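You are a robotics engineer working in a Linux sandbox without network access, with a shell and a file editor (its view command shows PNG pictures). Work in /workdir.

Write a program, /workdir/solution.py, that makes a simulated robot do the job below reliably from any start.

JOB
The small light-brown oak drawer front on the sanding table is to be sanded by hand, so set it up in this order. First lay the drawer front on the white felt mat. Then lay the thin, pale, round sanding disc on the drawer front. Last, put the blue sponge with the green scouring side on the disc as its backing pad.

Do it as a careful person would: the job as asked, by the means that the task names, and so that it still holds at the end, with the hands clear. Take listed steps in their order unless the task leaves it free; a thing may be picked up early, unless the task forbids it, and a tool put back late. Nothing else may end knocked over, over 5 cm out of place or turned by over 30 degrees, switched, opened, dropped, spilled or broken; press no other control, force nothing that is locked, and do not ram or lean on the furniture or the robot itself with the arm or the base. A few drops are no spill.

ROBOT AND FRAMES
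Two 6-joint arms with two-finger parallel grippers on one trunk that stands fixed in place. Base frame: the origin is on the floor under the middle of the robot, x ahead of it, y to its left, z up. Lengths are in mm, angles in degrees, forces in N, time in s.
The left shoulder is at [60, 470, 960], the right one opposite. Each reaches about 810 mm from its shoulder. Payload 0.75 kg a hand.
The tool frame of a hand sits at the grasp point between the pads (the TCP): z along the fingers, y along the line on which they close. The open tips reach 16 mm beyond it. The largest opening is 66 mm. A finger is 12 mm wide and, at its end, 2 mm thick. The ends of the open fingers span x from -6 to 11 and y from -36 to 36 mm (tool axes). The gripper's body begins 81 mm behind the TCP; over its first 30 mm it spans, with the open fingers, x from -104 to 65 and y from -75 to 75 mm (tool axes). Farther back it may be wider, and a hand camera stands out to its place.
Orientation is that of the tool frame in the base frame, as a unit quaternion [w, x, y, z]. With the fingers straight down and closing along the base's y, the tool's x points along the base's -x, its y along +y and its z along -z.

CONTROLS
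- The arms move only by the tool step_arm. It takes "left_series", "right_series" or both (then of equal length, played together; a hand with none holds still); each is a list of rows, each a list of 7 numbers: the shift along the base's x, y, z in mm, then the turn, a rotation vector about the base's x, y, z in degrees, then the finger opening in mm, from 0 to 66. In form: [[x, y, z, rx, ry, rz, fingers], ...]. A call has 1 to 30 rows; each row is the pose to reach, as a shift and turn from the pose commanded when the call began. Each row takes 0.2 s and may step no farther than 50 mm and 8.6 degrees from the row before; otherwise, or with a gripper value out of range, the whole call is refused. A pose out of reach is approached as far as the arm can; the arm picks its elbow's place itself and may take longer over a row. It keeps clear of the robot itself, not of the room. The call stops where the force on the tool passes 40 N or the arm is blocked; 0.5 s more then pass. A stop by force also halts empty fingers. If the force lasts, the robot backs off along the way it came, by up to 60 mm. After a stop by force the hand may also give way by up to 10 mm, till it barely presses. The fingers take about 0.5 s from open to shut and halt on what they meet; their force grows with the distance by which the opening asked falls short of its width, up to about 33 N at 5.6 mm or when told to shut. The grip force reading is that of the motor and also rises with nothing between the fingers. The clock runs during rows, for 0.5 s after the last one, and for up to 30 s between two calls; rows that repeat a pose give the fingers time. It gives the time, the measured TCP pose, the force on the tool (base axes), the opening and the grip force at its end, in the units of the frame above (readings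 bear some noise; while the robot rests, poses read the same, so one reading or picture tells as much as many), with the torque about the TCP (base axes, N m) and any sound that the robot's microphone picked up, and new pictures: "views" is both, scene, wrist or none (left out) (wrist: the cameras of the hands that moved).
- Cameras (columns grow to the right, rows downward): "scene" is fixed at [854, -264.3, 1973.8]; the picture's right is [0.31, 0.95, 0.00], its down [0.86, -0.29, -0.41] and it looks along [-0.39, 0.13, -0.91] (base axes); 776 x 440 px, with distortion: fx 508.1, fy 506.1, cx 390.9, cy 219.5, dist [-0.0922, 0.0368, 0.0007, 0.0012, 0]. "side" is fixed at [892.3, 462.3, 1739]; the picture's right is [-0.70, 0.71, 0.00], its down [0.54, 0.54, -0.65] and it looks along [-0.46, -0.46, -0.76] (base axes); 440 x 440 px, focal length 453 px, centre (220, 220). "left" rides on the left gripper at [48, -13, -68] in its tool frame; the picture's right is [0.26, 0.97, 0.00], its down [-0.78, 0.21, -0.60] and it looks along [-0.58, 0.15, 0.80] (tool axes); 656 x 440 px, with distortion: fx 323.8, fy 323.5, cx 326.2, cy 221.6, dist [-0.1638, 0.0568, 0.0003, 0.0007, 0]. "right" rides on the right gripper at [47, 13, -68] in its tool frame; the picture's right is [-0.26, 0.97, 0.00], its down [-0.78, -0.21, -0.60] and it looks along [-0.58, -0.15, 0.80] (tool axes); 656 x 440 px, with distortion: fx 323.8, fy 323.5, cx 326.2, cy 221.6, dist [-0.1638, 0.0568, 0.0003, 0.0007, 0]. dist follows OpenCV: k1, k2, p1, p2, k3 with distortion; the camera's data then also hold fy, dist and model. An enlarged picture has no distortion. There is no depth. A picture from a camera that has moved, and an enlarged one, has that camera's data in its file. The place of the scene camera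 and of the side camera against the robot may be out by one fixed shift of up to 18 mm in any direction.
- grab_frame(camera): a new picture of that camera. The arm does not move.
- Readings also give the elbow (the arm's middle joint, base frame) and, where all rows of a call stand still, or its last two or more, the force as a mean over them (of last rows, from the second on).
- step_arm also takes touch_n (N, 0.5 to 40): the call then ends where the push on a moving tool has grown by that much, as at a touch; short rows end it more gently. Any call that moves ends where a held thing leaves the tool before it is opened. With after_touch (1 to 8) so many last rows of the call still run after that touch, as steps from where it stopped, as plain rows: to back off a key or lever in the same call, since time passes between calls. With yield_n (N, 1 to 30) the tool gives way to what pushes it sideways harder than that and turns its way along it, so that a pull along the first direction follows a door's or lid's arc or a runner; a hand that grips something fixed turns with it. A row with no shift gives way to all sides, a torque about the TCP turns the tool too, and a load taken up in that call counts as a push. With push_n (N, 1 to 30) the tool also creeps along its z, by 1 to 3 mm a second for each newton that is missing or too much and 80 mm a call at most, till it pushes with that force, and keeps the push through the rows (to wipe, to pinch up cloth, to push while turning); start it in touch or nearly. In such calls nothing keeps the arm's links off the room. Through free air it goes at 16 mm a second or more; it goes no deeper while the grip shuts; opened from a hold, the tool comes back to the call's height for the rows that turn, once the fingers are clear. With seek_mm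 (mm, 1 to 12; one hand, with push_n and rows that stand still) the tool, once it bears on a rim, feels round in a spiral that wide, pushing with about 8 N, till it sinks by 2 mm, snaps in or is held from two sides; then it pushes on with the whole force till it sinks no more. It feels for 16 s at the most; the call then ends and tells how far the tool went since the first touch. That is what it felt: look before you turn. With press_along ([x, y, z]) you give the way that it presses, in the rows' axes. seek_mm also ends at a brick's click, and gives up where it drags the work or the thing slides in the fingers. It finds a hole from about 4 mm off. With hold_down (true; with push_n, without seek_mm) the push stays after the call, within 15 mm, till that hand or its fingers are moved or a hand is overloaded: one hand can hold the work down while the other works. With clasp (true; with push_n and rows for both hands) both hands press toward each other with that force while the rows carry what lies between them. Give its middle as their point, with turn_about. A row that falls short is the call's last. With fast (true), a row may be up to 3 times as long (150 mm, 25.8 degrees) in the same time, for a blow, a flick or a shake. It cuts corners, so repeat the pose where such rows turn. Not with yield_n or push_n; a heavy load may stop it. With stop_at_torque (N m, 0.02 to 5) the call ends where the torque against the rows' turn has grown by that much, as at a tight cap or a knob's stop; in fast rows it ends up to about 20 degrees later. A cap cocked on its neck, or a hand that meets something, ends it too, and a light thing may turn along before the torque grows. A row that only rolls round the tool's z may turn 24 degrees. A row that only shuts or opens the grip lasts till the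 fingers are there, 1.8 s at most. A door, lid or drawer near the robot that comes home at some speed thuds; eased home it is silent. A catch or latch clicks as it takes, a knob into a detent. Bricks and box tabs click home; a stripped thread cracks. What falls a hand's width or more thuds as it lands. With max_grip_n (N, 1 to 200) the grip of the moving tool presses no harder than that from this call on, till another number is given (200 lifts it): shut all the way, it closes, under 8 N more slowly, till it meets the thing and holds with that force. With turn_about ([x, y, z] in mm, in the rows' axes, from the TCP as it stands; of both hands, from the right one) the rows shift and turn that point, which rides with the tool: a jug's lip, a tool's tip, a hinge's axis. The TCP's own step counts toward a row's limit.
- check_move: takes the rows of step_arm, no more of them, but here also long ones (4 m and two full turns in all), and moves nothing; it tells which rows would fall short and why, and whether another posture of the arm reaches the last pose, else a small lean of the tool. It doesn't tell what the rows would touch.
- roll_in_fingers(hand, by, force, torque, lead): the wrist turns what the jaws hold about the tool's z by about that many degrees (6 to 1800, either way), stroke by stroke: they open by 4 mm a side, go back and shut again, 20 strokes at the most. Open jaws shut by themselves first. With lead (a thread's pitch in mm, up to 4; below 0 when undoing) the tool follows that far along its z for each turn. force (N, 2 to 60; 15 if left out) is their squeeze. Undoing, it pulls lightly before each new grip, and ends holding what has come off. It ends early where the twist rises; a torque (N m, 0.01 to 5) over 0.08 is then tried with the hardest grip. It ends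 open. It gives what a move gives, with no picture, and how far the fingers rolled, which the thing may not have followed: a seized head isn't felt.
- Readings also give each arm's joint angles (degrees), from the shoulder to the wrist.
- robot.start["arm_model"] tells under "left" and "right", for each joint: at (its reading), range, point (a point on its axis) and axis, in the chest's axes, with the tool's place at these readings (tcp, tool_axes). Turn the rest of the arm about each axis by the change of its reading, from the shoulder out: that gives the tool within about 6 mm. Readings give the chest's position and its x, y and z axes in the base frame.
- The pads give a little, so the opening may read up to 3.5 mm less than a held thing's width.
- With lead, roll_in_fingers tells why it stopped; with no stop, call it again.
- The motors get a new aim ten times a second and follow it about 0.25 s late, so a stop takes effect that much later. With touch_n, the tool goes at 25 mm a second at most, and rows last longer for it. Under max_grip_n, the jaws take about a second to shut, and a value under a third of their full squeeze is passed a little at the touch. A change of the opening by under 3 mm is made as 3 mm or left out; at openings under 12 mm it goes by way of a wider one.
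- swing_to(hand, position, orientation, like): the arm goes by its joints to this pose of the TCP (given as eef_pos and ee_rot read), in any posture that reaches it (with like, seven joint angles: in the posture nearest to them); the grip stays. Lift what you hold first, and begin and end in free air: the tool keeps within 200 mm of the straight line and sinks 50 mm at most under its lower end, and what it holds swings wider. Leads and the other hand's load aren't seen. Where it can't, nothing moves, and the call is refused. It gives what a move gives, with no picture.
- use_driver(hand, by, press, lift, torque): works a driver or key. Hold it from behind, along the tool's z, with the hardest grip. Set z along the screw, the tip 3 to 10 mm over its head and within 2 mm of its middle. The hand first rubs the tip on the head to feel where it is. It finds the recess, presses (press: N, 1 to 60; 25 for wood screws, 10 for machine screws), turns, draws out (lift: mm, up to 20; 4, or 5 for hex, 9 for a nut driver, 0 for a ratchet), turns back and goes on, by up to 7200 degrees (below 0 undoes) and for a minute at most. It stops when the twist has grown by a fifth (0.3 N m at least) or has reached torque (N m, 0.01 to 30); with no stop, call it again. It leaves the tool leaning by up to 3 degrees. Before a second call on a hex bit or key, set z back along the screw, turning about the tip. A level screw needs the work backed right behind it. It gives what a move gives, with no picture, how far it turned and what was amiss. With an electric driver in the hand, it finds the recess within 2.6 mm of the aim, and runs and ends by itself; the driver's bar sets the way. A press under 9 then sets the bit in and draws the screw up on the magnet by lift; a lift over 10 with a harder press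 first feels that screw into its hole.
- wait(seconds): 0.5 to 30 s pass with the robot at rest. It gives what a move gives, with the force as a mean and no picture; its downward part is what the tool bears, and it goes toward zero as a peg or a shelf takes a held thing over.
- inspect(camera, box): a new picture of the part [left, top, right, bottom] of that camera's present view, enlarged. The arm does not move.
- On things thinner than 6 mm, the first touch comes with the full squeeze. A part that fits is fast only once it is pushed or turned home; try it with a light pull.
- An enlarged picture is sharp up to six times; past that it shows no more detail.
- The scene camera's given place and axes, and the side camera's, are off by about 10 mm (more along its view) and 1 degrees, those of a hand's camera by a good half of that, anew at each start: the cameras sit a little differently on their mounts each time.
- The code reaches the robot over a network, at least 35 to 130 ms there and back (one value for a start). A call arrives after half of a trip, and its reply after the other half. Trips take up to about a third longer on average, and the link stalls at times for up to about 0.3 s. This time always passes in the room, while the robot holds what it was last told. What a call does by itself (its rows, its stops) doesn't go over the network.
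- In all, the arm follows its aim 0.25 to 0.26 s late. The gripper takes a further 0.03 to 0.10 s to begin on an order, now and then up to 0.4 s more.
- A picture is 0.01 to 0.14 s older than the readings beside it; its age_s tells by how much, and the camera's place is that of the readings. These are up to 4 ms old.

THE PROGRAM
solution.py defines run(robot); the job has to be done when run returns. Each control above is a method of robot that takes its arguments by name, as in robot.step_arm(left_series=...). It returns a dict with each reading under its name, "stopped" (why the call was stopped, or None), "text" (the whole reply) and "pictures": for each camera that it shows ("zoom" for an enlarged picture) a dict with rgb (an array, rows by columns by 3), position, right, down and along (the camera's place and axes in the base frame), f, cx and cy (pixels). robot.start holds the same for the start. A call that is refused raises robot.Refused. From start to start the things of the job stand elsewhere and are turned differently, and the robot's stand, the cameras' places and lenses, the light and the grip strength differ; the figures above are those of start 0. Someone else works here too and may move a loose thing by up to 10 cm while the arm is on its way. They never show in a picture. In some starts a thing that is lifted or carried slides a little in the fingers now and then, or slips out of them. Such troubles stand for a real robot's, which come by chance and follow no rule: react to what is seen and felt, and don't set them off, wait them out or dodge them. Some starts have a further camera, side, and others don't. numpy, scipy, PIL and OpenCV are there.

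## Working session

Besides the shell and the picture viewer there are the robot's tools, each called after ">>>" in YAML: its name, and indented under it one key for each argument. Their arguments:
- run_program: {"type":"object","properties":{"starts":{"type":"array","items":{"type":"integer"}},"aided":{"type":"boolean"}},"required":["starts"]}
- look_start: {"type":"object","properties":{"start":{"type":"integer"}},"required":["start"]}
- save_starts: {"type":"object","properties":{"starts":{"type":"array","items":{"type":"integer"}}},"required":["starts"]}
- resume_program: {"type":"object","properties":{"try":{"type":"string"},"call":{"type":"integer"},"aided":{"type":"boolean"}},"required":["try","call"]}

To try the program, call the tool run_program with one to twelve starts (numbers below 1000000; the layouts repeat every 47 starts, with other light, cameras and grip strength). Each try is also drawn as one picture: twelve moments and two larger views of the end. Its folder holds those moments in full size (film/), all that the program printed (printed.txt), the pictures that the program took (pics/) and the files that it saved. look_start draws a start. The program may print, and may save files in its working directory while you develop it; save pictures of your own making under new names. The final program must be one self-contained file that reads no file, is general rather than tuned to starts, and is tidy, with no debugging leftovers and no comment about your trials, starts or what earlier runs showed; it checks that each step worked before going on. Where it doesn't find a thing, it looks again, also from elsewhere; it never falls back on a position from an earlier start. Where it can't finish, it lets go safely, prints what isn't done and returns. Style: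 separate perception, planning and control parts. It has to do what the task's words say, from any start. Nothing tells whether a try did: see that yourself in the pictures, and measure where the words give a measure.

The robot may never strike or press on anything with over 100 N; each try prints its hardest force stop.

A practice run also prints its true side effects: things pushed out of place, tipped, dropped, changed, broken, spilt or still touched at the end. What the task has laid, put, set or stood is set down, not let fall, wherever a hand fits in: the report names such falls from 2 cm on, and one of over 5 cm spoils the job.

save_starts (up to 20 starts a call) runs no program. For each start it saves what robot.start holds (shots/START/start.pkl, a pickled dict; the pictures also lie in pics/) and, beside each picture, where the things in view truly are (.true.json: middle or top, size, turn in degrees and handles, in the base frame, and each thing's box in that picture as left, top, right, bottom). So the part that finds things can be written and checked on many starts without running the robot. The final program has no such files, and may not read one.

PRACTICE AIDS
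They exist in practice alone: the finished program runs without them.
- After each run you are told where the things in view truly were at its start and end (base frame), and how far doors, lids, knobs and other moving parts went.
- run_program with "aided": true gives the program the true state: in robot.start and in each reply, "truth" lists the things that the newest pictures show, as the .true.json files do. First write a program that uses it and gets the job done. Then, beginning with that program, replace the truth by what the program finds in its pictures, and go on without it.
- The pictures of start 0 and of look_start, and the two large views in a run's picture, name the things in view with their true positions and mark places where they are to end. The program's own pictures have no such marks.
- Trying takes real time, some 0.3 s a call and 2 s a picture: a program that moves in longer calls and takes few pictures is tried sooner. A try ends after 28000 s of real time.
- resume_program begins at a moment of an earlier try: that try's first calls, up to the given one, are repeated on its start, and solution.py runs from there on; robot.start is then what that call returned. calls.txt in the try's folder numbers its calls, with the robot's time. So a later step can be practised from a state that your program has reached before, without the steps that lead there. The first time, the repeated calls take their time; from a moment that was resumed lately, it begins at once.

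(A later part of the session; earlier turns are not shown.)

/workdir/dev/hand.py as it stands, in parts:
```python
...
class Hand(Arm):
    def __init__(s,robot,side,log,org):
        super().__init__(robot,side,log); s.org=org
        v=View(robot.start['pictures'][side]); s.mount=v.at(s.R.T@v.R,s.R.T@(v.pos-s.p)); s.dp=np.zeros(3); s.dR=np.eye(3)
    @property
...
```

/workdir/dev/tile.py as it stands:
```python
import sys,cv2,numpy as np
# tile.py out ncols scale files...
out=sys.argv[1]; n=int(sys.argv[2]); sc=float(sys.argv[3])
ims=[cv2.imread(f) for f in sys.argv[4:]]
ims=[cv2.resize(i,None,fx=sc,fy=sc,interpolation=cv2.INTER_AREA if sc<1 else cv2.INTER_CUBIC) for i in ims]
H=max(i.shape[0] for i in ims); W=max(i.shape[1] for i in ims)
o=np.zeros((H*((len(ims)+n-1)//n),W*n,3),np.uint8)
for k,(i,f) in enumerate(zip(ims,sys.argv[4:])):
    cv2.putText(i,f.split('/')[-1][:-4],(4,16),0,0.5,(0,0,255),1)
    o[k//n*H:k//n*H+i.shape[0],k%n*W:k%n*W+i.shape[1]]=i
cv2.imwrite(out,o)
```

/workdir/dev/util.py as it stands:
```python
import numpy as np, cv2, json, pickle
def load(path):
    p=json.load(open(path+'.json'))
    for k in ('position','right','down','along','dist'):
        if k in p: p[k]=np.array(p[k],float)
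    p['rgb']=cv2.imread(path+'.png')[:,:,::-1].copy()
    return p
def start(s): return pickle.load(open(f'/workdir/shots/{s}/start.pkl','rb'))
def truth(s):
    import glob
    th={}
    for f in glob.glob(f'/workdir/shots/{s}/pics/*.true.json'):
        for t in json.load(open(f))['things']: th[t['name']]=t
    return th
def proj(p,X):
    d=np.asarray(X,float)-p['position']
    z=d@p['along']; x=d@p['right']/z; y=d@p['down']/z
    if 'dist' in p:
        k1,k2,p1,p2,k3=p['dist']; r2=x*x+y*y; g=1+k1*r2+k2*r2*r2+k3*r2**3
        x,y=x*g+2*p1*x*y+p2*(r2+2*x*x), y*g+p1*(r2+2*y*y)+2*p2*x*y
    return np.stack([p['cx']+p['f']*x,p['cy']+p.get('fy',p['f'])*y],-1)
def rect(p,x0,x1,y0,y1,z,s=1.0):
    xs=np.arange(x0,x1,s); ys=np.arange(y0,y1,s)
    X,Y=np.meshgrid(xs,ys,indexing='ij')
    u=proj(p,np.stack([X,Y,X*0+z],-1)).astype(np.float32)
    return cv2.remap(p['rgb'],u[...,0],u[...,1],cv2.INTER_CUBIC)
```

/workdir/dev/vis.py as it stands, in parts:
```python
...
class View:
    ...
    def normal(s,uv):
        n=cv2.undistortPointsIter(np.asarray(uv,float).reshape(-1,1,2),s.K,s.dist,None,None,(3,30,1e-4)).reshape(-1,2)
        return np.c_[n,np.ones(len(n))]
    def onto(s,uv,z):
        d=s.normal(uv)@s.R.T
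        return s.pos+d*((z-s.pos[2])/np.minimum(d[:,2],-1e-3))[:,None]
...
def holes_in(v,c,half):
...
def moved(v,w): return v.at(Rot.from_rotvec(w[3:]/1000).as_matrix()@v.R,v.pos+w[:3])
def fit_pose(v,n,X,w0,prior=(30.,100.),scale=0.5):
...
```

```bash
cd /workdir; d=$(ls -d runs/* | tail -1); cat $d/dbg.txt; python3 dev/tile.py dev/t.png 3 1 $d/pics/*zoom.png
```

```text
mount [ 0.3 -5.2  4.2  5.3 11.4  3.6] 0.08 [ 0.8 -0.7  0.4] [ 2.2 -0.4 -0.3]
tilt 25 {'centre': [522.0, -246.0, 930.0], 'yaw': -4.0, 'tilt': 0, 'foot_top_z': [920.0, 941.0]}
down right t 13.8 tip [ 515.5 -309.9  929.9] z [0.02, 0.42, -0.91] F [-10.2  -1.5   4. ] T [-0.2, 0.11, 0.08] op 44.1 gf 0.0 q [ 8 23 83 28 70  4] 
shut right t 15.6 tip [ 516.8 -309.9  931.2] z [0.03, 0.43, -0.9] F [-4.7 -1.7  6.1] T [-0.14, -0.12, -0.04] op 21.7 gf 33.1 q [ 8 23 83 29 70  4] 
up right t 17.0 tip [ 517.4 -314.3  940.9] z [0.02, 0.42, -0.91] F [-5.7 -1.9 -3.4] T [-0.05, -0.25, -0.05] op 0.0 gf 26.1 q [ 7 23 81 28 73  5] 
{'centre': [524.0, -237.0, 930.0], 'yaw': -5.0, 'tilt': 0, 'foot_top_z': [920.0, 941.0]}
up right t 17.9 tip [ 516.7 -312.6  941.1] z [0.02, 0.42, -0.91] F [ 1.7 -0.1 -0.2] T [0.03, -0.09, -0.04] op 0.0 gf 25.2 q [ 8 23 81 28 73  5] stopped in row 1 (right hand): the held thing left the tool; the commanded pose is now the measured one
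{'centre': [524.0, -237.0, 930.0], 'yaw': -5.0, 'tilt': 0, 'foot_top_z': [920.0, 941.0]}
wait right t 28.8 tip [ 516.5 -312.9  941. ] z [0.02, 0.42, -0.91] F [0.8 0.8 0.2] T [-0.02, -0.02, -0.05] op 0.0 gf 25.9 q [ 7 23 81 28 73  5] 
{'centre': [524.0, -237.0, 930.0], 'yaw': -5.0, 'tilt': 0, 'foot_top_z': [920.0, 941.0]}
tilt 15 {'centre': [524.0, -237.0, 930.0], 'yaw': -5.0, 'tilt': 0, 'foot_top_z': [920.0, 941.0]}
down right t 39.2 tip [ 518.6 -301.3  929.8] z [0.03, 0.26, -0.96] F [ 4.7 -0.3  8.1] T [-0.09, 0.39, 0.13] op 44.1 gf 0.0 q [13 25 79 18 72 14] 
shut right t 40.9 tip [ 519.4 -300.4  933. ] z [0.04, 0.27, -0.96] F [ 5.  -1.5 13. ] T [-0.15, 0.46, 0.21] op 19.8 gf 32.9 q [13 24 79 18 72 14] 
up right t 42.3 tip [ 515.2 -302.1  936.8] z [0.01, 0.25, -0.97] F [-18.3  -4.8  -8.9] T [-0.06, -0.32, -0.11] op 19.4 gf 32.9 q [13 24 77 17 75 15] 
{'centre': [521.0, -236.0, 932.0], 'yaw': -5.0, 'tilt': 1, 'foot_top_z': [920.0, 944.0]}
up right t 43.8 tip [ 516.  -301.6  949.8] z [0.0, 0.25, -0.97] F [-13.3  -2.7  -9.7] T [-0.02, -0.29, -0.06] op 19.8 gf 33.4 q [13 24 75 17 78 16] 
{'centre': [522.0, -236.0, 939.0], 'yaw': -5.0, 'tilt': 6, 'foot_top_z': [920.0, 957.0]}
up right t 45.7 tip [ 517.9 -301.7  965.6] z [0.0, 0.25, -0.97] F [-1.7 -0.1 -1.6] T [0.05, -0.03, -0.01] op 0.0 gf 23.5 q [13 24 72 17 81 17] stopped in row 4 (right hand): the held thing left the tool; the commanded pose is now the measured one
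{'centre': [524.0, -229.0, 930.0], 'yaw': -6.0, 'tilt': 0, 'foot_top_z': [920.0, 941.0]}
wait right t 56.5 tip [ 518.1 -301.8  965.8] z [0.0, 0.25, -0.97] F [-1.3 -0.7 -0.4] T [-0.01, 0.01, 0.01] op 0.0 gf 23.7 q [13 24 72 17 81 17] 
{'centre': [524.0, -229.0, 930.0], 'yaw': -6.0, 'tilt': 0, 'foot_top_z': [920.0, 941.0]}
tilt 35 {'centre': [524.0, -229.0, 930.0], 'yaw': -6.0, 'tilt': 0, 'foot_top_z': [920.0, 941.0]}
down right t 70.7 tip [ 517.2 -293.6  933. ] z [0.07, 0.57, -0.82] F [ 1.3 -5.8 25.3] T [-0.47, 0.85, 0.25] op 43.3 gf 0.0 q [ 6 22 88 40 66 -2] 
shut right t 72.5 tip [ 518.1 -294.2  929.9] z [0.07, 0.57, -0.82] F [-5.7 -3.5 17.7] T [-0.38, 0.39, 0.06] op 24.3 gf 33.0 q [ 6 23 88 40 66 -3] 
up right t 73.9 tip [ 517.2 -294.5  931.6] z [0.06, 0.56, -0.83] F [-11.4  -1.    0.9] T [-0.3, -0.29, -0.24] op 23.6 gf 32.8 q [ 6 23 87 39 67 -2] 
{'centre': [524.0, -229.0, 930.0], 'yaw': -5.0, 'tilt': 0, 'foot_top_z': [920.0, 941.0]}
up right t 75.5 tip [ 515.3 -295.   941.6] z [0.04, 0.55, -0.83] F [5.7 1.  2.1] T [-0.08, 0.31, 0.26] op 0.0 gf 20.2 q [ 6 22 86 38 69  0] stopped in row 4 (right hand): the held thing left the tool; the commanded pose is now the measured one
{'centre': [526.0, -220.0, 930.0], 'yaw': -6.0, 'tilt': 0, 'foot_top_z': [920.0, 941.0]}
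wait right t 86.3 tip [ 515.3 -295.3  940.7] z [0.05, 0.56, -0.83] F [ 2.3 -0.1  0.5] T [-0.09, 0.16, 0.16] op 0.0 gf 20.1 q [ 6 22 86 38 69  0] 
{'centre': [526.0, -220.0, 930.0], 'yaw': -6.0, 'tilt': 0, 'foot_top_z': [920.0, 941.0]}
```

View /workdir/dev/t.png

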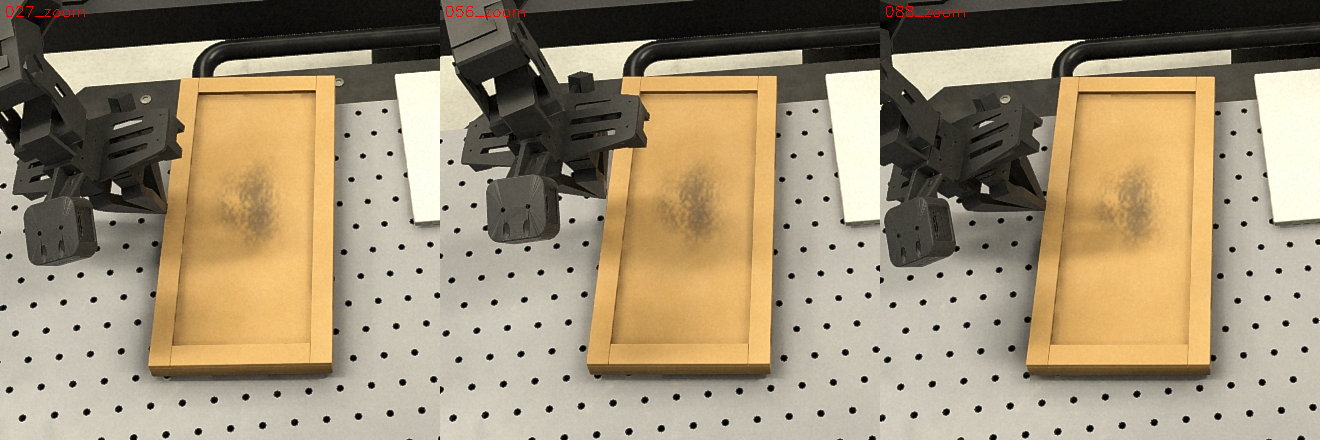

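```bash
cd /workdir/dev; cat > a.py <<'E'
from util import *; from vis import *
np.set_printoptions(precision=1,suppress=True,linewidth=160)
# plane sweep over many registered fixed-camera pictures
views=[]
for s in range(34):
  m=truth(s)['clean filter mat']['centre']; org=np.array([m[0]-61.5,m[1]+22])
  for cam in ('scene','side'):
    v=View(start(s)['pictures'][cam])
    uv=holes_in(v,org+[300,0],(330,740)); n=v.normal(uv); P0=v.onto(uv,TZ)[:,:2]
    if len(uv)<60: continue
    cnt=np.array([len(x) for x in cKDTree(P0).query_ball_point(P0,70)]); k=np.argmax(cnt-1e-3*np.linalg.norm(P0-org-[100,-300],axis=1)); dist=np.linalg.norm(P0-P0[k],axis=1)
    best=None
    for h in TREE.query(P0[k]-org,14)[1]:
        w=np.zeros(6); w[:2]=HOLES[h]+org-P0[k]
        for r,tol in ((60,6),(140,4),(300,3),(2000,2.5),(2000,2)):
            P=moved(v,w).onto(uv,TZ)[:,:2]-org; e,idx=TREE.query(P); ok=(dist<r)&(e<tol)
            if ok.sum()<4: break
            w,res,cov=fit_pose(v,n[ok],np.c_[HOLES[idx[ok]]+org,np.full(ok.sum(),TZ)],w,scale=.2)
        sc=np.exp(-res**2/.1).sum()-0.5*(HOLES[idx[ok],0].min() if ok.any() else 1e3)
        if best is None or sc>best[0]: best=(sc,w)
    o=moved(v,best[1]); 
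    if np.abs(best[1][:3]).max()<40: views.append((o,org,s,cam))
print(len(views)); pickle.dump(views,open('views.pkl','wb'))
zs=np.arange(780,925,3.)
def sweep(x0,x1,y0,y1,rel,res=3):
    C=[]
    for z in zs:
        A=[]
        for o,org,s,cam in views:
            g=org if rel else [0,0]
            im=o.rect(g[0]+x0,g[0]+x1-.01,g[1]+y0,g[1]+y1-.01,z,res).astype(np.float32).mean(2)
            if im.min()<=0: continue
            A.append((im-im.mean())/(im.std()+3))
        A=np.array(A); C.append(np.abs(A-np.median(A,0)).mean())
    k=np.argmin(C); return zs[k],round(C[k]/np.median(C),2),len(A)
print('plate screw',sweep(-115,-70,215,265,1,1.5))
print('plate edge',sweep(-140,-80,380,560,1))
print('handle',sweep(-200,-125,200,380,1))
print('ledge',sweep(-45,-12,550,690,1,1.5),sweep(-45,-12,120,400,1,1.5))
print('platform',sweep(130,280,-620,-480,0),sweep(130,280,-300,200,0))
out=[]
for z in (890,870,850,830):
    A=[o.rect(org[0]-230,org[0]+20,org[1]+100,org[1]+600,z,1)[:250,:500] for o,org,s,cam in views]
    im=np.median(np.array(A),0).astype(np.uint8); cv2.putText(im,str(z),(430,20),0,.6,(255,0,0),2)
    for x in range(-200,1,50): cv2.putText(im,str(x),(0,x+234),0,.4,(255,0,0),1)
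    out.append(im)
cv2.imwrite('t.png',np.vstack([np.hstack(out[:2]),np.hstack(out[2:])])[:,:,::-1])
E
time python3 a.py
```

```text
67
plate screw (np.float64(822.0), np.float32(0.71), 64)
plate edge (np.float64(819.0), np.float32(0.55), 57)
handle (np.float64(783.0), np.float32(0.58), 64)
ledge (np.float64(861.0), np.float32(0.85), 52) (np.float64(894.0), np.float32(0.57), 62)
platform (np.float64(780.0), np.float32(0.4), 55) (np.float64(834.0), np.float32(0.94), 60)
real	0m26.601s
user	0m23.821s
sys	0m1.837s
```

View /workdir/dev/t.png

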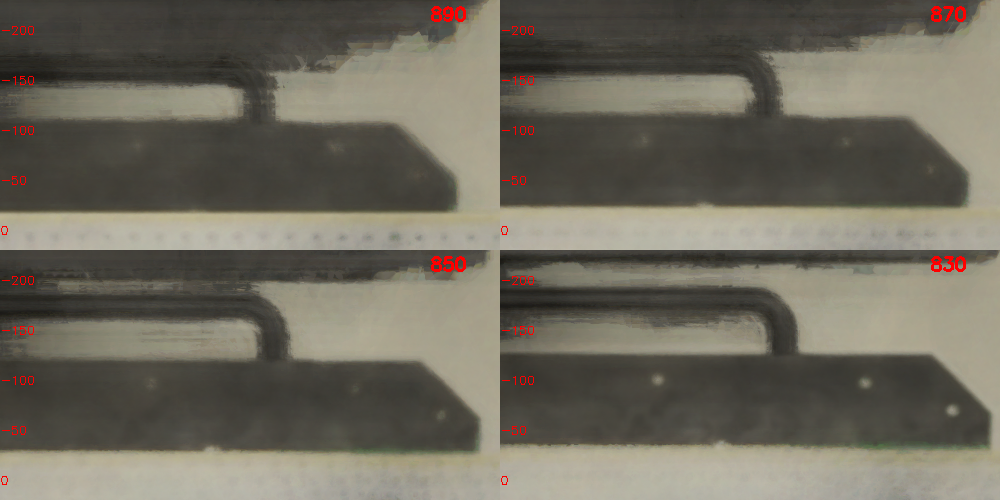

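```bash
cd /workdir; cat >> dev/hand.py <<'E'
def ik(side,p,R):
    "both wrist solutions as seven readings, or []"
    sg=1 if side=='right' else -1
    w=np.array(p)-200*R[:,2]-[60,-470*sg,960]
    az=np.degrees(np.arctan2(w[1],w[0])); r=np.hypot(w[0],w[1]); d=np.hypot(r,w[2]); a,b=305.9,300.
    if d>a+b-1: return []
    el=np.degrees(np.arctan2(w[2],r))
    up=el+np.degrees(np.arccos((a*a+d*d-b*b)/(2*a*d))); fo=el-np.degrees(np.arccos((b*b+d*d-a*a)/(2*b*d)))
    q1=90-up-11.31; q3=90-q1-fo
    F=rot('z',az)@rot('y',-fo)
    M=F.T@R@np.array([[0,0,-1.],[0,1,0],[1,0,0]])
    e=Rot.from_matrix(M).as_euler('XYX',degrees=True)
    wrap=lambda x:(x+180)%360-180
    return [np.array([sg*az,q1,0,q3,sg*wrap(e[0]+k*180),e[1]*(1-2*k),sg*wrap(e[2]+k*180)]) for k in (0,1)]
def level(side,heading,pitch=0):
    "fingers horizontal, closing vertically, camera on upper side"
    z=np.array([1.,0,0]); y=np.array([0,0,1. if side=='right' else -1.])
    return rot('z',heading)@rot('y',pitch)@np.c_[np.cross(y,z),y,z]
E
cd dev; cat > a.py <<'E'
from hand import *; from util import start
for s in (0,5):
  r=start(s)
  for side in ('left','right'): print(r[side+'_joint angles'],ik(side,r[side+'_eef_pos'],q2R(r[side+'_ee_rot']))[0])
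for x in (335,435):
  for y in (-360,-230,-115,35):
    for h in (0,25): print('right',x,y,h,*[q[[0,1,3,4,5,6]].round() for q in ik('right',[x,y,930],level('right',h))])
for x,y,h in ((375,200,0),(375,200,-30),(475,200,-30),(410,20,-45),(460,-80,-45),(510,-30,-45),(500,60,-60),(510,-60,-90)): print('left',x,y,h,*[q[[0,1,3,4,5,6]].round() for q in ik('left',[x,y,930],level('left',h))])
E
python3 a.py
```

```text
[49.9, 6.8, 0.0, 69.1, 0.0, 104.7, 49.8] [ 49.9   6.7   0.   69.2  -0.  104.7  49.9]
[-33.0, 3.0, 0.0, 80.5, -0.1, 98.7, -33.0] [-33.    2.9   0.   80.5  -0.   98.7 -33. ]
[59.6, 8.4, 0.0, 71.2, 0.1, 101.2, 59.6] [ 59.6   8.3   0.   71.2   0.  101.2  59.6]
[60.7, 20.8, 0.0, 53.2, 0.0, 106.8, 60.6] [ 60.7  20.7   0.   53.1   0.1 107.   60.6]
right 335 -360 0 [  56.   17.  165. -124.   91.  -88.] [ 56.  17. 165.  56. -91.  92.]
right 335 -360 25 [ 15.  19. 172. 170. 101. -92.] [  15.   19.  172.  -10. -101.   88.]
right 335 -230 0 [  73.   21.  142. -107.   85. -106.] [ 73.  21. 142.  73. -85.  74.]
right 335 -230 25 [  59.   17.  156. -146.   85.  -94.] [ 59.  17. 156.  34. -85.  86.]
right 335 -115 0 [  78.   31.  117. -100.   84. -121.] [ 78.  31. 117.  80. -84.  59.]
right 335 -115 25 [  71.   24.  135. -132.   75. -106.] [ 71.  24. 135.  48. -75.  74.]
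right 335 35 0 [  82.   50.   76.  -95.   83. -144.] [ 82.  50.  76.  85. -83.  36.]
right 335 35 25 [  77.   39.  100. -120.   66. -124.] [ 77.  39. 100.  60. -66.  56.]
right 435 -360 0 [  32.   19.  151. -147.   81.  -96.] [ 32.  19. 151.  33. -81.  84.]
right 435 -360 25 [  7.  18. 153. 162.  82. -87.] [  7.  18. 153. -18. -82.  93.]
right 435 -230 0 [  54.   25.  132. -124.   77. -109.] [ 54.  25. 132.  56. -77.  71.]
right 435 -230 25 [  39.   21.  143. -166.   74.  -94.] [ 39.  21. 143.  14. -74.  86.]
right 435 -115 0 [  64.   35.  109. -112.   75. -123.] [ 64.  35. 109.  68. -75.  57.]
right 435 -115 25 [  54.   28.  124. -148.   66. -104.] [ 54.  28. 124.  32. -66.  76.]
right 435 35 0 [  71.   54.   67. -100.   74. -147.] [ 71.  54.  67.  80. -74.  33.]
right 435 35 25 [  65.   43.   91. -129.   57. -124.] [ 65.  43.  91.  51. -57.  56.]
left 375 200 0 [  67.   25.  133. -112.   81. -111.] [ 67.  25. 133.  68. -81.  69.]
left 375 200 -30 [  50.   19.  148. -159.   78.  -94.] [ 50.  19. 148.  21. -78.  86.]
left 475 200 -30 [  35.   25.  133. -174.   68.  -92.] [ 35.  25. 133.   6. -68.  88.]
left 410 20 -45 [  56.   32.  115. -167.   58.  -97.] [ 56.  32. 115.  13. -58.  83.]
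left 460 -80 -45 [  58.   46.   85. -161.   42. -104.] [ 58.  46.  85.  19. -42.  76.]
left 510 -30 -45 [  49.   44.   88. -174.   43.  -95.] [ 49.  44.  88.   6. -43.  85.]
left 500 60 -60 [ 35.  37. 105. 149.  56. -71.] [ 35.  37. 105. -31. -56. 109.]
left 510 -60 -90 [ 36.  59.  57. 108.  58. -31.] [ 36.  59.  57. -72. -58. 149.]
```

```bash
cd /workdir; ls; ls dev runs; cat dev/ctl.py dev/vis.py dev/hand.py
```

```text
dev
pics
runs
shots
solution.py
start0
dev:
__pycache__
a.py
ctl.py
fing.py
fing2.py
hand.py
ls.py
m1.png
m2.png
m3.png
med.png
mont.py
t.png
tile.py
util.py
views.pkl
vis.py

runs:
003_start3
004_start3
005_start0
005_start1
005_start2
005_start4
005_start5
005_start6
005_start7
005_start8
006_start4
007_start4
import numpy as np, pickle
from scipy.spatial.transform import Rotation as Rot
np.set_printoptions(precision=1,suppress=True,linewidth=160)
DOWN=np.diag([-1.,1,-1])
def rot(axis,deg): 
    a=np.array({'x':[1,0,0],'y':[0,1,0],'z':[0,0,1]}[axis] if isinstance(axis,str) else axis,float)
    return Rot.from_rotvec(a/np.linalg.norm(a)*np.radians(deg)).as_matrix()
def q2R(q): return Rot.from_quat([q[1],q[2],q[3],q[0]]).as_matrix()
def R2q(R): q=Rot.from_matrix(R).as_quat(); return [float(q[3]),float(q[0]),float(q[1]),float(q[2])]
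def rv(R): return np.degrees(Rot.from_matrix(R).as_rotvec())
def pose(heading,tilt,roll=0):
    "tool leaning forward (toward heading) by tilt, rolled about own z"
    return rot('z',heading)@rot('y',-tilt)@DOWN@rot('z',roll)
class Arm:
    def __init__(s,robot,side,log):
        s.r=robot; s.side=side; s.log=log; s.take(robot.start); s.grip=66 if s.open>60 else s.open
    def take(s,r):
        k=s.side
        if k+'_eef_pos' in r:
            s.p=np.array(r[k+'_eef_pos']); s.R=q2R(r[k+'_ee_rot']); s.F=np.array(r[k+'_ft_force']); s.T=np.array(r[k+'_ft_torque']); s.open=r[k+'_opening']; s.gf=r[k+'_grasp_force']; s.q=np.array(r[k+'_joint angles'])
        s.last=r
        return r
    def rows(s,rows,**kw):
        r=s.take(s.r.step_arm(**{s.side+'_series':[[float(v) for v in x] for x in rows]},**kw))
        s.log.append((s.side,rows,kw,{k:v for k,v in r.items()}))
        return r
    def rel(s,d,w=(0,0,0),grip=None,step=40,astep=8,hold=0,**kw):
        d=np.array(d,float); w=np.array(w,float)
        if grip is not None: s.grip=grip
        n=int(max(1,np.ceil(np.linalg.norm(d)/step),np.ceil(np.linalg.norm(w)/astep)))
        k=int(np.ceil(n/(30-hold))); m=int(np.ceil(n/k))
        for i in range(k):
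            rows=[[*(d*j/m/k),*(w*j/m/k),s.grip] for j in range(1,m+1)]
            rows+=[rows[-1]]*hold
            r=s.rows(rows,**kw)
            if r['stopped']: break
        return r
    def to(s,p,R=None,it=2,**kw):
        views=kw.pop('views','none')
        for i in range(it):
            r=s.rel(np.array(p)-s.p,(0,0,0) if R is None else rv(R@s.R.T),views=views if i==it-1 else 'none',**kw)
            if r['stopped']: print('STOP',r['stopped']); break
        return r
    def show(s,tag=''):
        print(tag,s.side,'t',s.last.get('t'),'p',s.p,'z',np.round(s.R[:,2],2).tolist(),'F',s.F,'T',s.T.tolist(),'open',s.open,'gf',s.gf,'q',s.q,'stop',s.last['stopped'])
def things(r):
    o={}
    for t in r.get('truth',[]):
        for k,n in (('front','oak'),('mat','mat'),('disc','disc'),('sponge','sponge')):
            if n in t['name']: o[k]=t
    return o
import numpy as np, cv2
from scipy.spatial import cKDTree
from scipy.spatial.transform import Rotation as Rot
from scipy.optimize import least_squares
TZ=920.
class View:
    def __init__(s,pic,R=None,pos=None):
        s.pic=pic; s.rgb=pic['rgb']
        s.R=np.array([pic['right'],pic['down'],pic['along']],float).T if R is None else R
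        if R is None: s.R=Rot.from_matrix(s.R).as_matrix()
        s.pos=np.array(pic['position'],float) if pos is None else np.array(pos,float)
        s.K=np.array([[pic['f'],0,pic['cx']],[0,pic.get('fy',pic['f']),pic['cy']],[0,0,1.]])
        s.dist=np.array(pic.get('dist',np.zeros(5)),float)
    def at(s,R,pos): return View(s.pic,R,pos)
    def project(s,X):
        c=(np.asarray(X,float)-s.pos)@s.R
        z=np.maximum(c[...,2],1e-3); x=c[...,0]/z; y=c[...,1]/z
        k1,k2,p1,p2,k3=s.dist; r2=np.minimum(x*x+y*y,4); g=1+k1*r2+k2*r2*r2+k3*r2**3
        x,y=x*g+2*p1*x*y+p2*(r2+2*x*x), y*g+p1*(r2+2*y*y)+2*p2*x*y
        return np.stack([s.K[0,2]+s.K[0,0]*x,s.K[1,2]+s.K[1,1]*y],-1)
    def normal(s,uv):
        n=cv2.undistortPointsIter(np.asarray(uv,float).reshape(-1,1,2),s.K,s.dist,None,None,(3,30,1e-4)).reshape(-1,2)
        return np.c_[n,np.ones(len(n))]
    def onto(s,uv,z):
        d=s.normal(uv)@s.R.T
        return s.pos+d*((z-s.pos[2])/np.minimum(d[:,2],-1e-3))[:,None]
    def rect(s,x0,x1,y0,y1,z,res=1.):
        X,Y=np.meshgrid(np.arange(x0,x1,res),np.arange(y0,y1,res),indexing='ij')
        u=np.clip(s.project(np.stack([X,Y,X*0+z],-1)),-10,5000).astype(np.float32)
        return cv2.remap(s.rgb,u[...,0],u[...,1],cv2.INTER_LINEAR)
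# table frame: x from front edge, y from seam
def lattice(x0=12.75,yR=-12.9,yL=12.7):
    H=[]
    for i in range(26):
        for j in range(28):
            H.append([x0+25.5*i,yR-25.89*(j+.5*(i%2))]); H.append([x0+25.5*i,yL+25.32*(j+.5*(i%2))])
    return np.array(H)
def holes_in(v,c,half):
    x0,y0=np.floor(np.array(c)-half)
    im=v.rect(x0,x0+2*half[0],y0,y0+2*half[1],TZ).astype(np.float32).mean(2)
    bg=cv2.morphologyEx(cv2.GaussianBlur(im,(0,0),1),cv2.MORPH_CLOSE,cv2.getStructuringElement(2,(17,17)))
    d=cv2.GaussianBlur(1-im/(bg+1),(0,0),2)
    ring=cv2.getStructuringElement(2,(19,19)); ring[3:-3,3:-3]&=1-cv2.getStructuringElement(2,(13,13))
    lo=cv2.erode(cv2.GaussianBlur(im,(0,0),1),ring)
    pk=(d==cv2.dilate(d,np.ones((11,11))))&(d>0.18)&(lo>0.72*bg)&(bg>60); pk[:9]=0;pk[-9:]=0;pk[:,:9]=0;pk[:,-9:]=0
    I=np.argwhere(pk); i,j=I.T
    dx=(d[i-1,j]-d[i+1,j])/(2*(d[i-1,j]+d[i+1,j]-2*d[i,j])-1e-9); dy=(d[i,j-1]-d[i,j+1])/(2*(d[i,j-1]+d[i,j+1]-2*d[i,j])-1e-9)
    P=I+np.c_[dx,dy]+[x0,y0]
    return v.project(np.c_[P,np.full(len(P),TZ)])
def table_holes():
    H=[]
    for i in range(28):
        for j in range(28):
            x=12.75+25.5*i
            H.append([x,-8.6-25.89*(j+.5*(i%2))]); H.append([x,21.2+25.32*(j-.5*(i%2))])
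    return np.array(H)
HOLES=table_holes(); TREE=cKDTree(HOLES)
def moved(v,w): return v.at(Rot.from_rotvec(w[3:]/1000).as_matrix()@v.R,v.pos+w[:3])
def fit_pose(v,n,X,w0,prior=(30.,100.),scale=0.5):
    "n normalised rays, X model points; gauss-newton with cauchy weights"
    w=w0.copy(); P=np.r_[[1/prior[0]]*3,[1/prior[1]]*3]*0.3; f=v.K[0,0]
    for it in range(6):
        R=Rot.from_rotvec(w[3:]/1000).as_matrix()@v.R
        d=X-v.pos-w[:3]; c=d@R
        r=f*(c[:,:2]/c[:,2:]-n[:,:2])
        A=np.zeros((len(X),2,3)); A[:,0,0]=A[:,1,1]=f/c[:,2]; A[:,:,2]=-f*c[:,:2]/c[:,2:]**2
        G=A@R.T
        J=np.concatenate([-G,np.cross(G,d[:,None,:])/1000],2)
        wt=1/np.sqrt(1+(r**2).sum(1)/(scale*(4 if it<2 else 1))**2)
        Jw=(J*wt[:,None,None]).reshape(-1,6); rw=(r*wt[:,None]).ravel()
        H=Jw.T@Jw+np.diag(P**2)
        w=w-np.linalg.solve(H,Jw.T@rw+P**2*w)
    return w,np.linalg.norm(r,axis=1),np.linalg.inv(H)
def localize(v,org,reach=260):
    org=np.asarray(org,float)
    c=v.pos[:2]+v.R[:2,2]*min(120,(v.pos[2]-TZ)/max(-v.R[2,2],0.2)/1.)
    uv=holes_in(v,c,(reach,reach))
    if len(uv)<6: return None,len(uv)
    n=v.normal(uv)
    P0=v.onto(uv,TZ)[:,:2]
    rng=np.linalg.norm(np.c_[P0,P0[:,0]*0+TZ]-v.pos,axis=1)
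    cnt=np.array([len(x) for x in cKDTree(P0).query_ball_point(P0,45)])
    best=None; X=None
    seeds=np.argsort(-np.minimum(cnt,8)+rng/60)[:12:4]
    for k in seeds:
        dist=np.linalg.norm(P0-P0[k],axis=1)
        w=np.zeros(6); w[:2]=HOLES[TREE.query(P0[k]-org)[1]]+org-P0[k]
        for r,tol in ((32,7),(58,6),(90,5),(140,4),(220,3),(500,2.5),(500,2)):
            P=moved(v,w).onto(uv,TZ)[:,:2]-org
            e,idx=TREE.query(P); ok=(dist<r)&(e<tol)
            if ok.sum()<2: continue
            X=np.c_[HOLES[idx[ok]]+org,np.full(ok.sum(),TZ)]
            w,res,cov=fit_pose(v,n[ok],X,w)
        sc=(res<1.2).sum() if ok.sum()>=2 else 0
        if best is None or sc>best[0]: best=(sc,w,ok,X)
        if sc>0.8*len(uv): break
    sc,w,ok,X=best
    if sc<6: return None,sc
    # nearest lattice shift
    sh=np.array([[25.5*i,12.8*j] for i in range(-3,4) for j in range(-6,7) if (i+j)%2==0])
    d=sh[np.argmin(np.linalg.norm(w[:2]+sh,axis=1))]
    w[:2]+=d
    for tol in (4,2):
        P=moved(v,w).onto(uv,TZ)[:,:2]-org
        e,idx=TREE.query(P); ok=e<tol
        if ok.sum()<6: return None,0
        w,res,cov=fit_pose(v,n[ok],np.c_[HOLES[idx[ok]]+org,np.full(ok.sum(),TZ)],w)
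    o=moved(v,w); o.w=w; o.info=(int((res<1.2).sum()),len(uv),round(float(np.median(res)),2),np.round(np.sqrt(np.diag(cov))[:3]*0.3,2).tolist())
    return o,o.info
from vis import *; from ctl import *
from scipy.ndimage import map_coordinates as mc
FINGER=np.array([[14.2,12.6,-8.1],[10.2,0.05,15.7],[0,-0.15,15.1],[-8.6,2.3,-7.8]])
TIP=np.array([5.,0,15.5])
def outline(o):
    P=[];Q=[]
    for s in (-1,1):
        O,A,B,I=(FINGER+[0,o/2,0])*[1,s,1]
        for a,b,ts in ((A,O,np.linspace(.1,.9,14)),(B,A,np.linspace(.15,.8,10)),(I,B,np.linspace(.1,.92,14))):
            p=a+ts[:,None]*(b-a); P.append(p); Q.append(p+s*(b-a)/np.linalg.norm(b-a)*0.5)
    return np.vstack(P),np.vstack(Q)
def edges(g,u,n,R=4):
    ts=np.arange(-R,R+.01,.25); pts=u[:,None]+ts[None,:,None]*n[:,None]
    pr=mc(g,[pts[...,1],pts[...,0]],order=1); gr=np.gradient(pr,axis=1)
    k=gr.argmax(1); W=np.maximum(gr-0.5*gr.max(1)[:,None],0)*(abs(np.arange(len(ts))[None]-k[:,None])<8)
    return u+n*((W*ts).sum(1)/(W.sum(1)+1e-9))[:,None]
def fit_mount(v,o):
    P,Q=outline(o)
    def nrm(v):
        u=v.project(P); d=v.project(Q)-u; d/=np.linalg.norm(d,axis=1)[:,None]; return u,np.c_[d[:,1],-d[:,0]]
    gray=v.rgb.mean(2); g=cv2.GaussianBlur(gray,(0,0),2); u,n=nrm(v)
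    G=np.stack(np.meshgrid(*[np.arange(-18,18.1,1.5)]*3),-1).reshape(-1,3)
    U=v.project(P[None,::2]-G[:,None]); n=n[::2]
    sc=(mc(g,[(U+3*n)[...,1],(U+3*n)[...,0]],order=1)-mc(g,[(U-3*n)[...,1],(U-3*n)[...,0]],order=1)).mean(1)
    w=np.r_[G[sc.argmax()],0,0,0]; g=cv2.GaussianBlur(gray,(0,0),.7)
    for R in (6,4,3):
        u,n=nrm(moved(v,w)); e=edges(g,u,n,R)
        r=least_squares(lambda w:np.r_[((moved(v,w).project(P)-e)*n).sum(1)*.5,w/[6,6,6,8,8,8]*.3],w,loss='soft_l1',f_scale=.3); w=r.x
    return moved(v,w),w,np.median(abs(r.fun))*2
class Hand(Arm):
    def __init__(s,robot,side,log,org):
        super().__init__(robot,side,log); s.org=org
        v=View(robot.start['pictures'][side]); s.mount=v.at(s.R.T@v.R,s.R.T@(v.pos-s.p)); s.dp=np.zeros(3); s.dR=np.eye(3)
    @property
    def P(s): return s.p+s.dp
    @property
    def Q(s): return s.R@s.dR
    @property
    def tip(s): return s.P+s.Q@TIP
    def pic(s): 
        r=s.r.grab_frame(camera=s.side); s.log.append((s.side,None,'pic',dict(r,P=s.p,R=s.R,open=s.open))); return r['pictures'][s.side]
    def calibrate(s):
        pic=s.pic(); s.mount,w,res=fit_mount(View(pic,s.mount.R,s.mount.pos),s.open); s.look(pic); dbg('mount',w,round(res,2),s.dp,rv(s.dR))
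    def look(s,pic=None):
        pic=pic or s.pic()
        v=View(pic,s.Q@s.mount.R,s.P+s.Q@s.mount.pos); o,info=localize(v,s.org)
        if o is None: dbg('no lattice',info); return v
        Rt=o.R@s.mount.R.T; s.dp=o.pos-Rt@s.mount.pos-s.p; s.dR=s.R.T@Rt
        return o
    def go(s,tip,R=None,tol=2.,it=5,**kw):
        R=s.Q if R is None else R; p=np.array(tip)-R@TIP; kw.setdefault('views','none')
        for i in range(it):
            r=s.rel(p-s.P,rv(R@s.Q.T),**kw)
            if r['stopped']: dbg('STOP',r['stopped']); break
            if np.linalg.norm(s.tip-tip)<tol: break
        return r
    def show(s,tag=''):
        dbg(tag,s.side,'t',s.last.get('t'),'tip',s.tip,'z',np.round(s.Q[:,2],2).tolist(),'F',s.F,'T',s.T.tolist(),'op',s.open,'gf',s.gf,'q',s.q[[0,1,3,4,5,6]].round().astype(int),s.last['stopped'] or '')
def dbg(*a): print(*a,file=open('dbg.txt','a'))
def zoom(robot,cam,X,half):
    v=View(robot.start['pictures'][cam] if cam in robot.start.get('pictures',{}) else robot.grab_frame(camera=cam)['pictures'][cam]); u=v.project(X); h=half*v.K[0,0]/np.linalg.norm(v.pos-X); H,W=v.rgb.shape[:2]
    return robot.inspect(camera=cam,box=[int(max(0,u[0]-h*W/H)),int(max(0,u[1]-h)),int(min(W,u[0]+h*W/H)),int(min(H,u[1]+h))])
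def truth_of(robot,k):
    t=things(robot.grab_frame(camera='scene'))[k]; return {a:t.get(a) for a in ('centre','yaw','tilt','foot_top_z','top_z') if a in t}
def ik(side,p,R):
    "both wrist solutions as seven readings, or []"
    sg=1 if side=='right' else -1
    w=np.array(p)-200*R[:,2]-[60,-470*sg,960]
    az=np.degrees(np.arctan2(w[1],w[0])); r=np.hypot(w[0],w[1]); d=np.hypot(r,w[2]); a,b=305.9,300.
    if d>a+b-1: return []
    el=np.degrees(np.arctan2(w[2],r))
    up=el+np.degrees(np.arccos((a*a+d*d-b*b)/(2*a*d))); fo=el-np.degrees(np.arccos((b*b+d*d-a*a)/(2*b*d)))
    q1=90-up-11.31; q3=90-q1-fo
    F=rot('z',az)@rot('y',-fo)
    M=F.T@R@np.array([[0,0,-1.],[0,1,0],[1,0,0]])
    e=Rot.from_matrix(M).as_euler('XYX',degrees=True)
    wrap=lambda x:(x+180)%360-180
    return [np.array([sg*az,q1,0,q3,sg*wrap(e[0]+k*180),e[1]*(1-2*k),sg*wrap(e[2]+k*180)]) for k in (0,1)]
def level(side,heading,pitch=0):
    "fingers horizontal, closing vertically, camera on upper side"
    z=np.array([1.,0,0]); y=np.array([0,0,1. if side=='right' else -1.])
    return rot('z',heading)@rot('y',pitch)@np.c_[np.cross(y,z),y,z]
```

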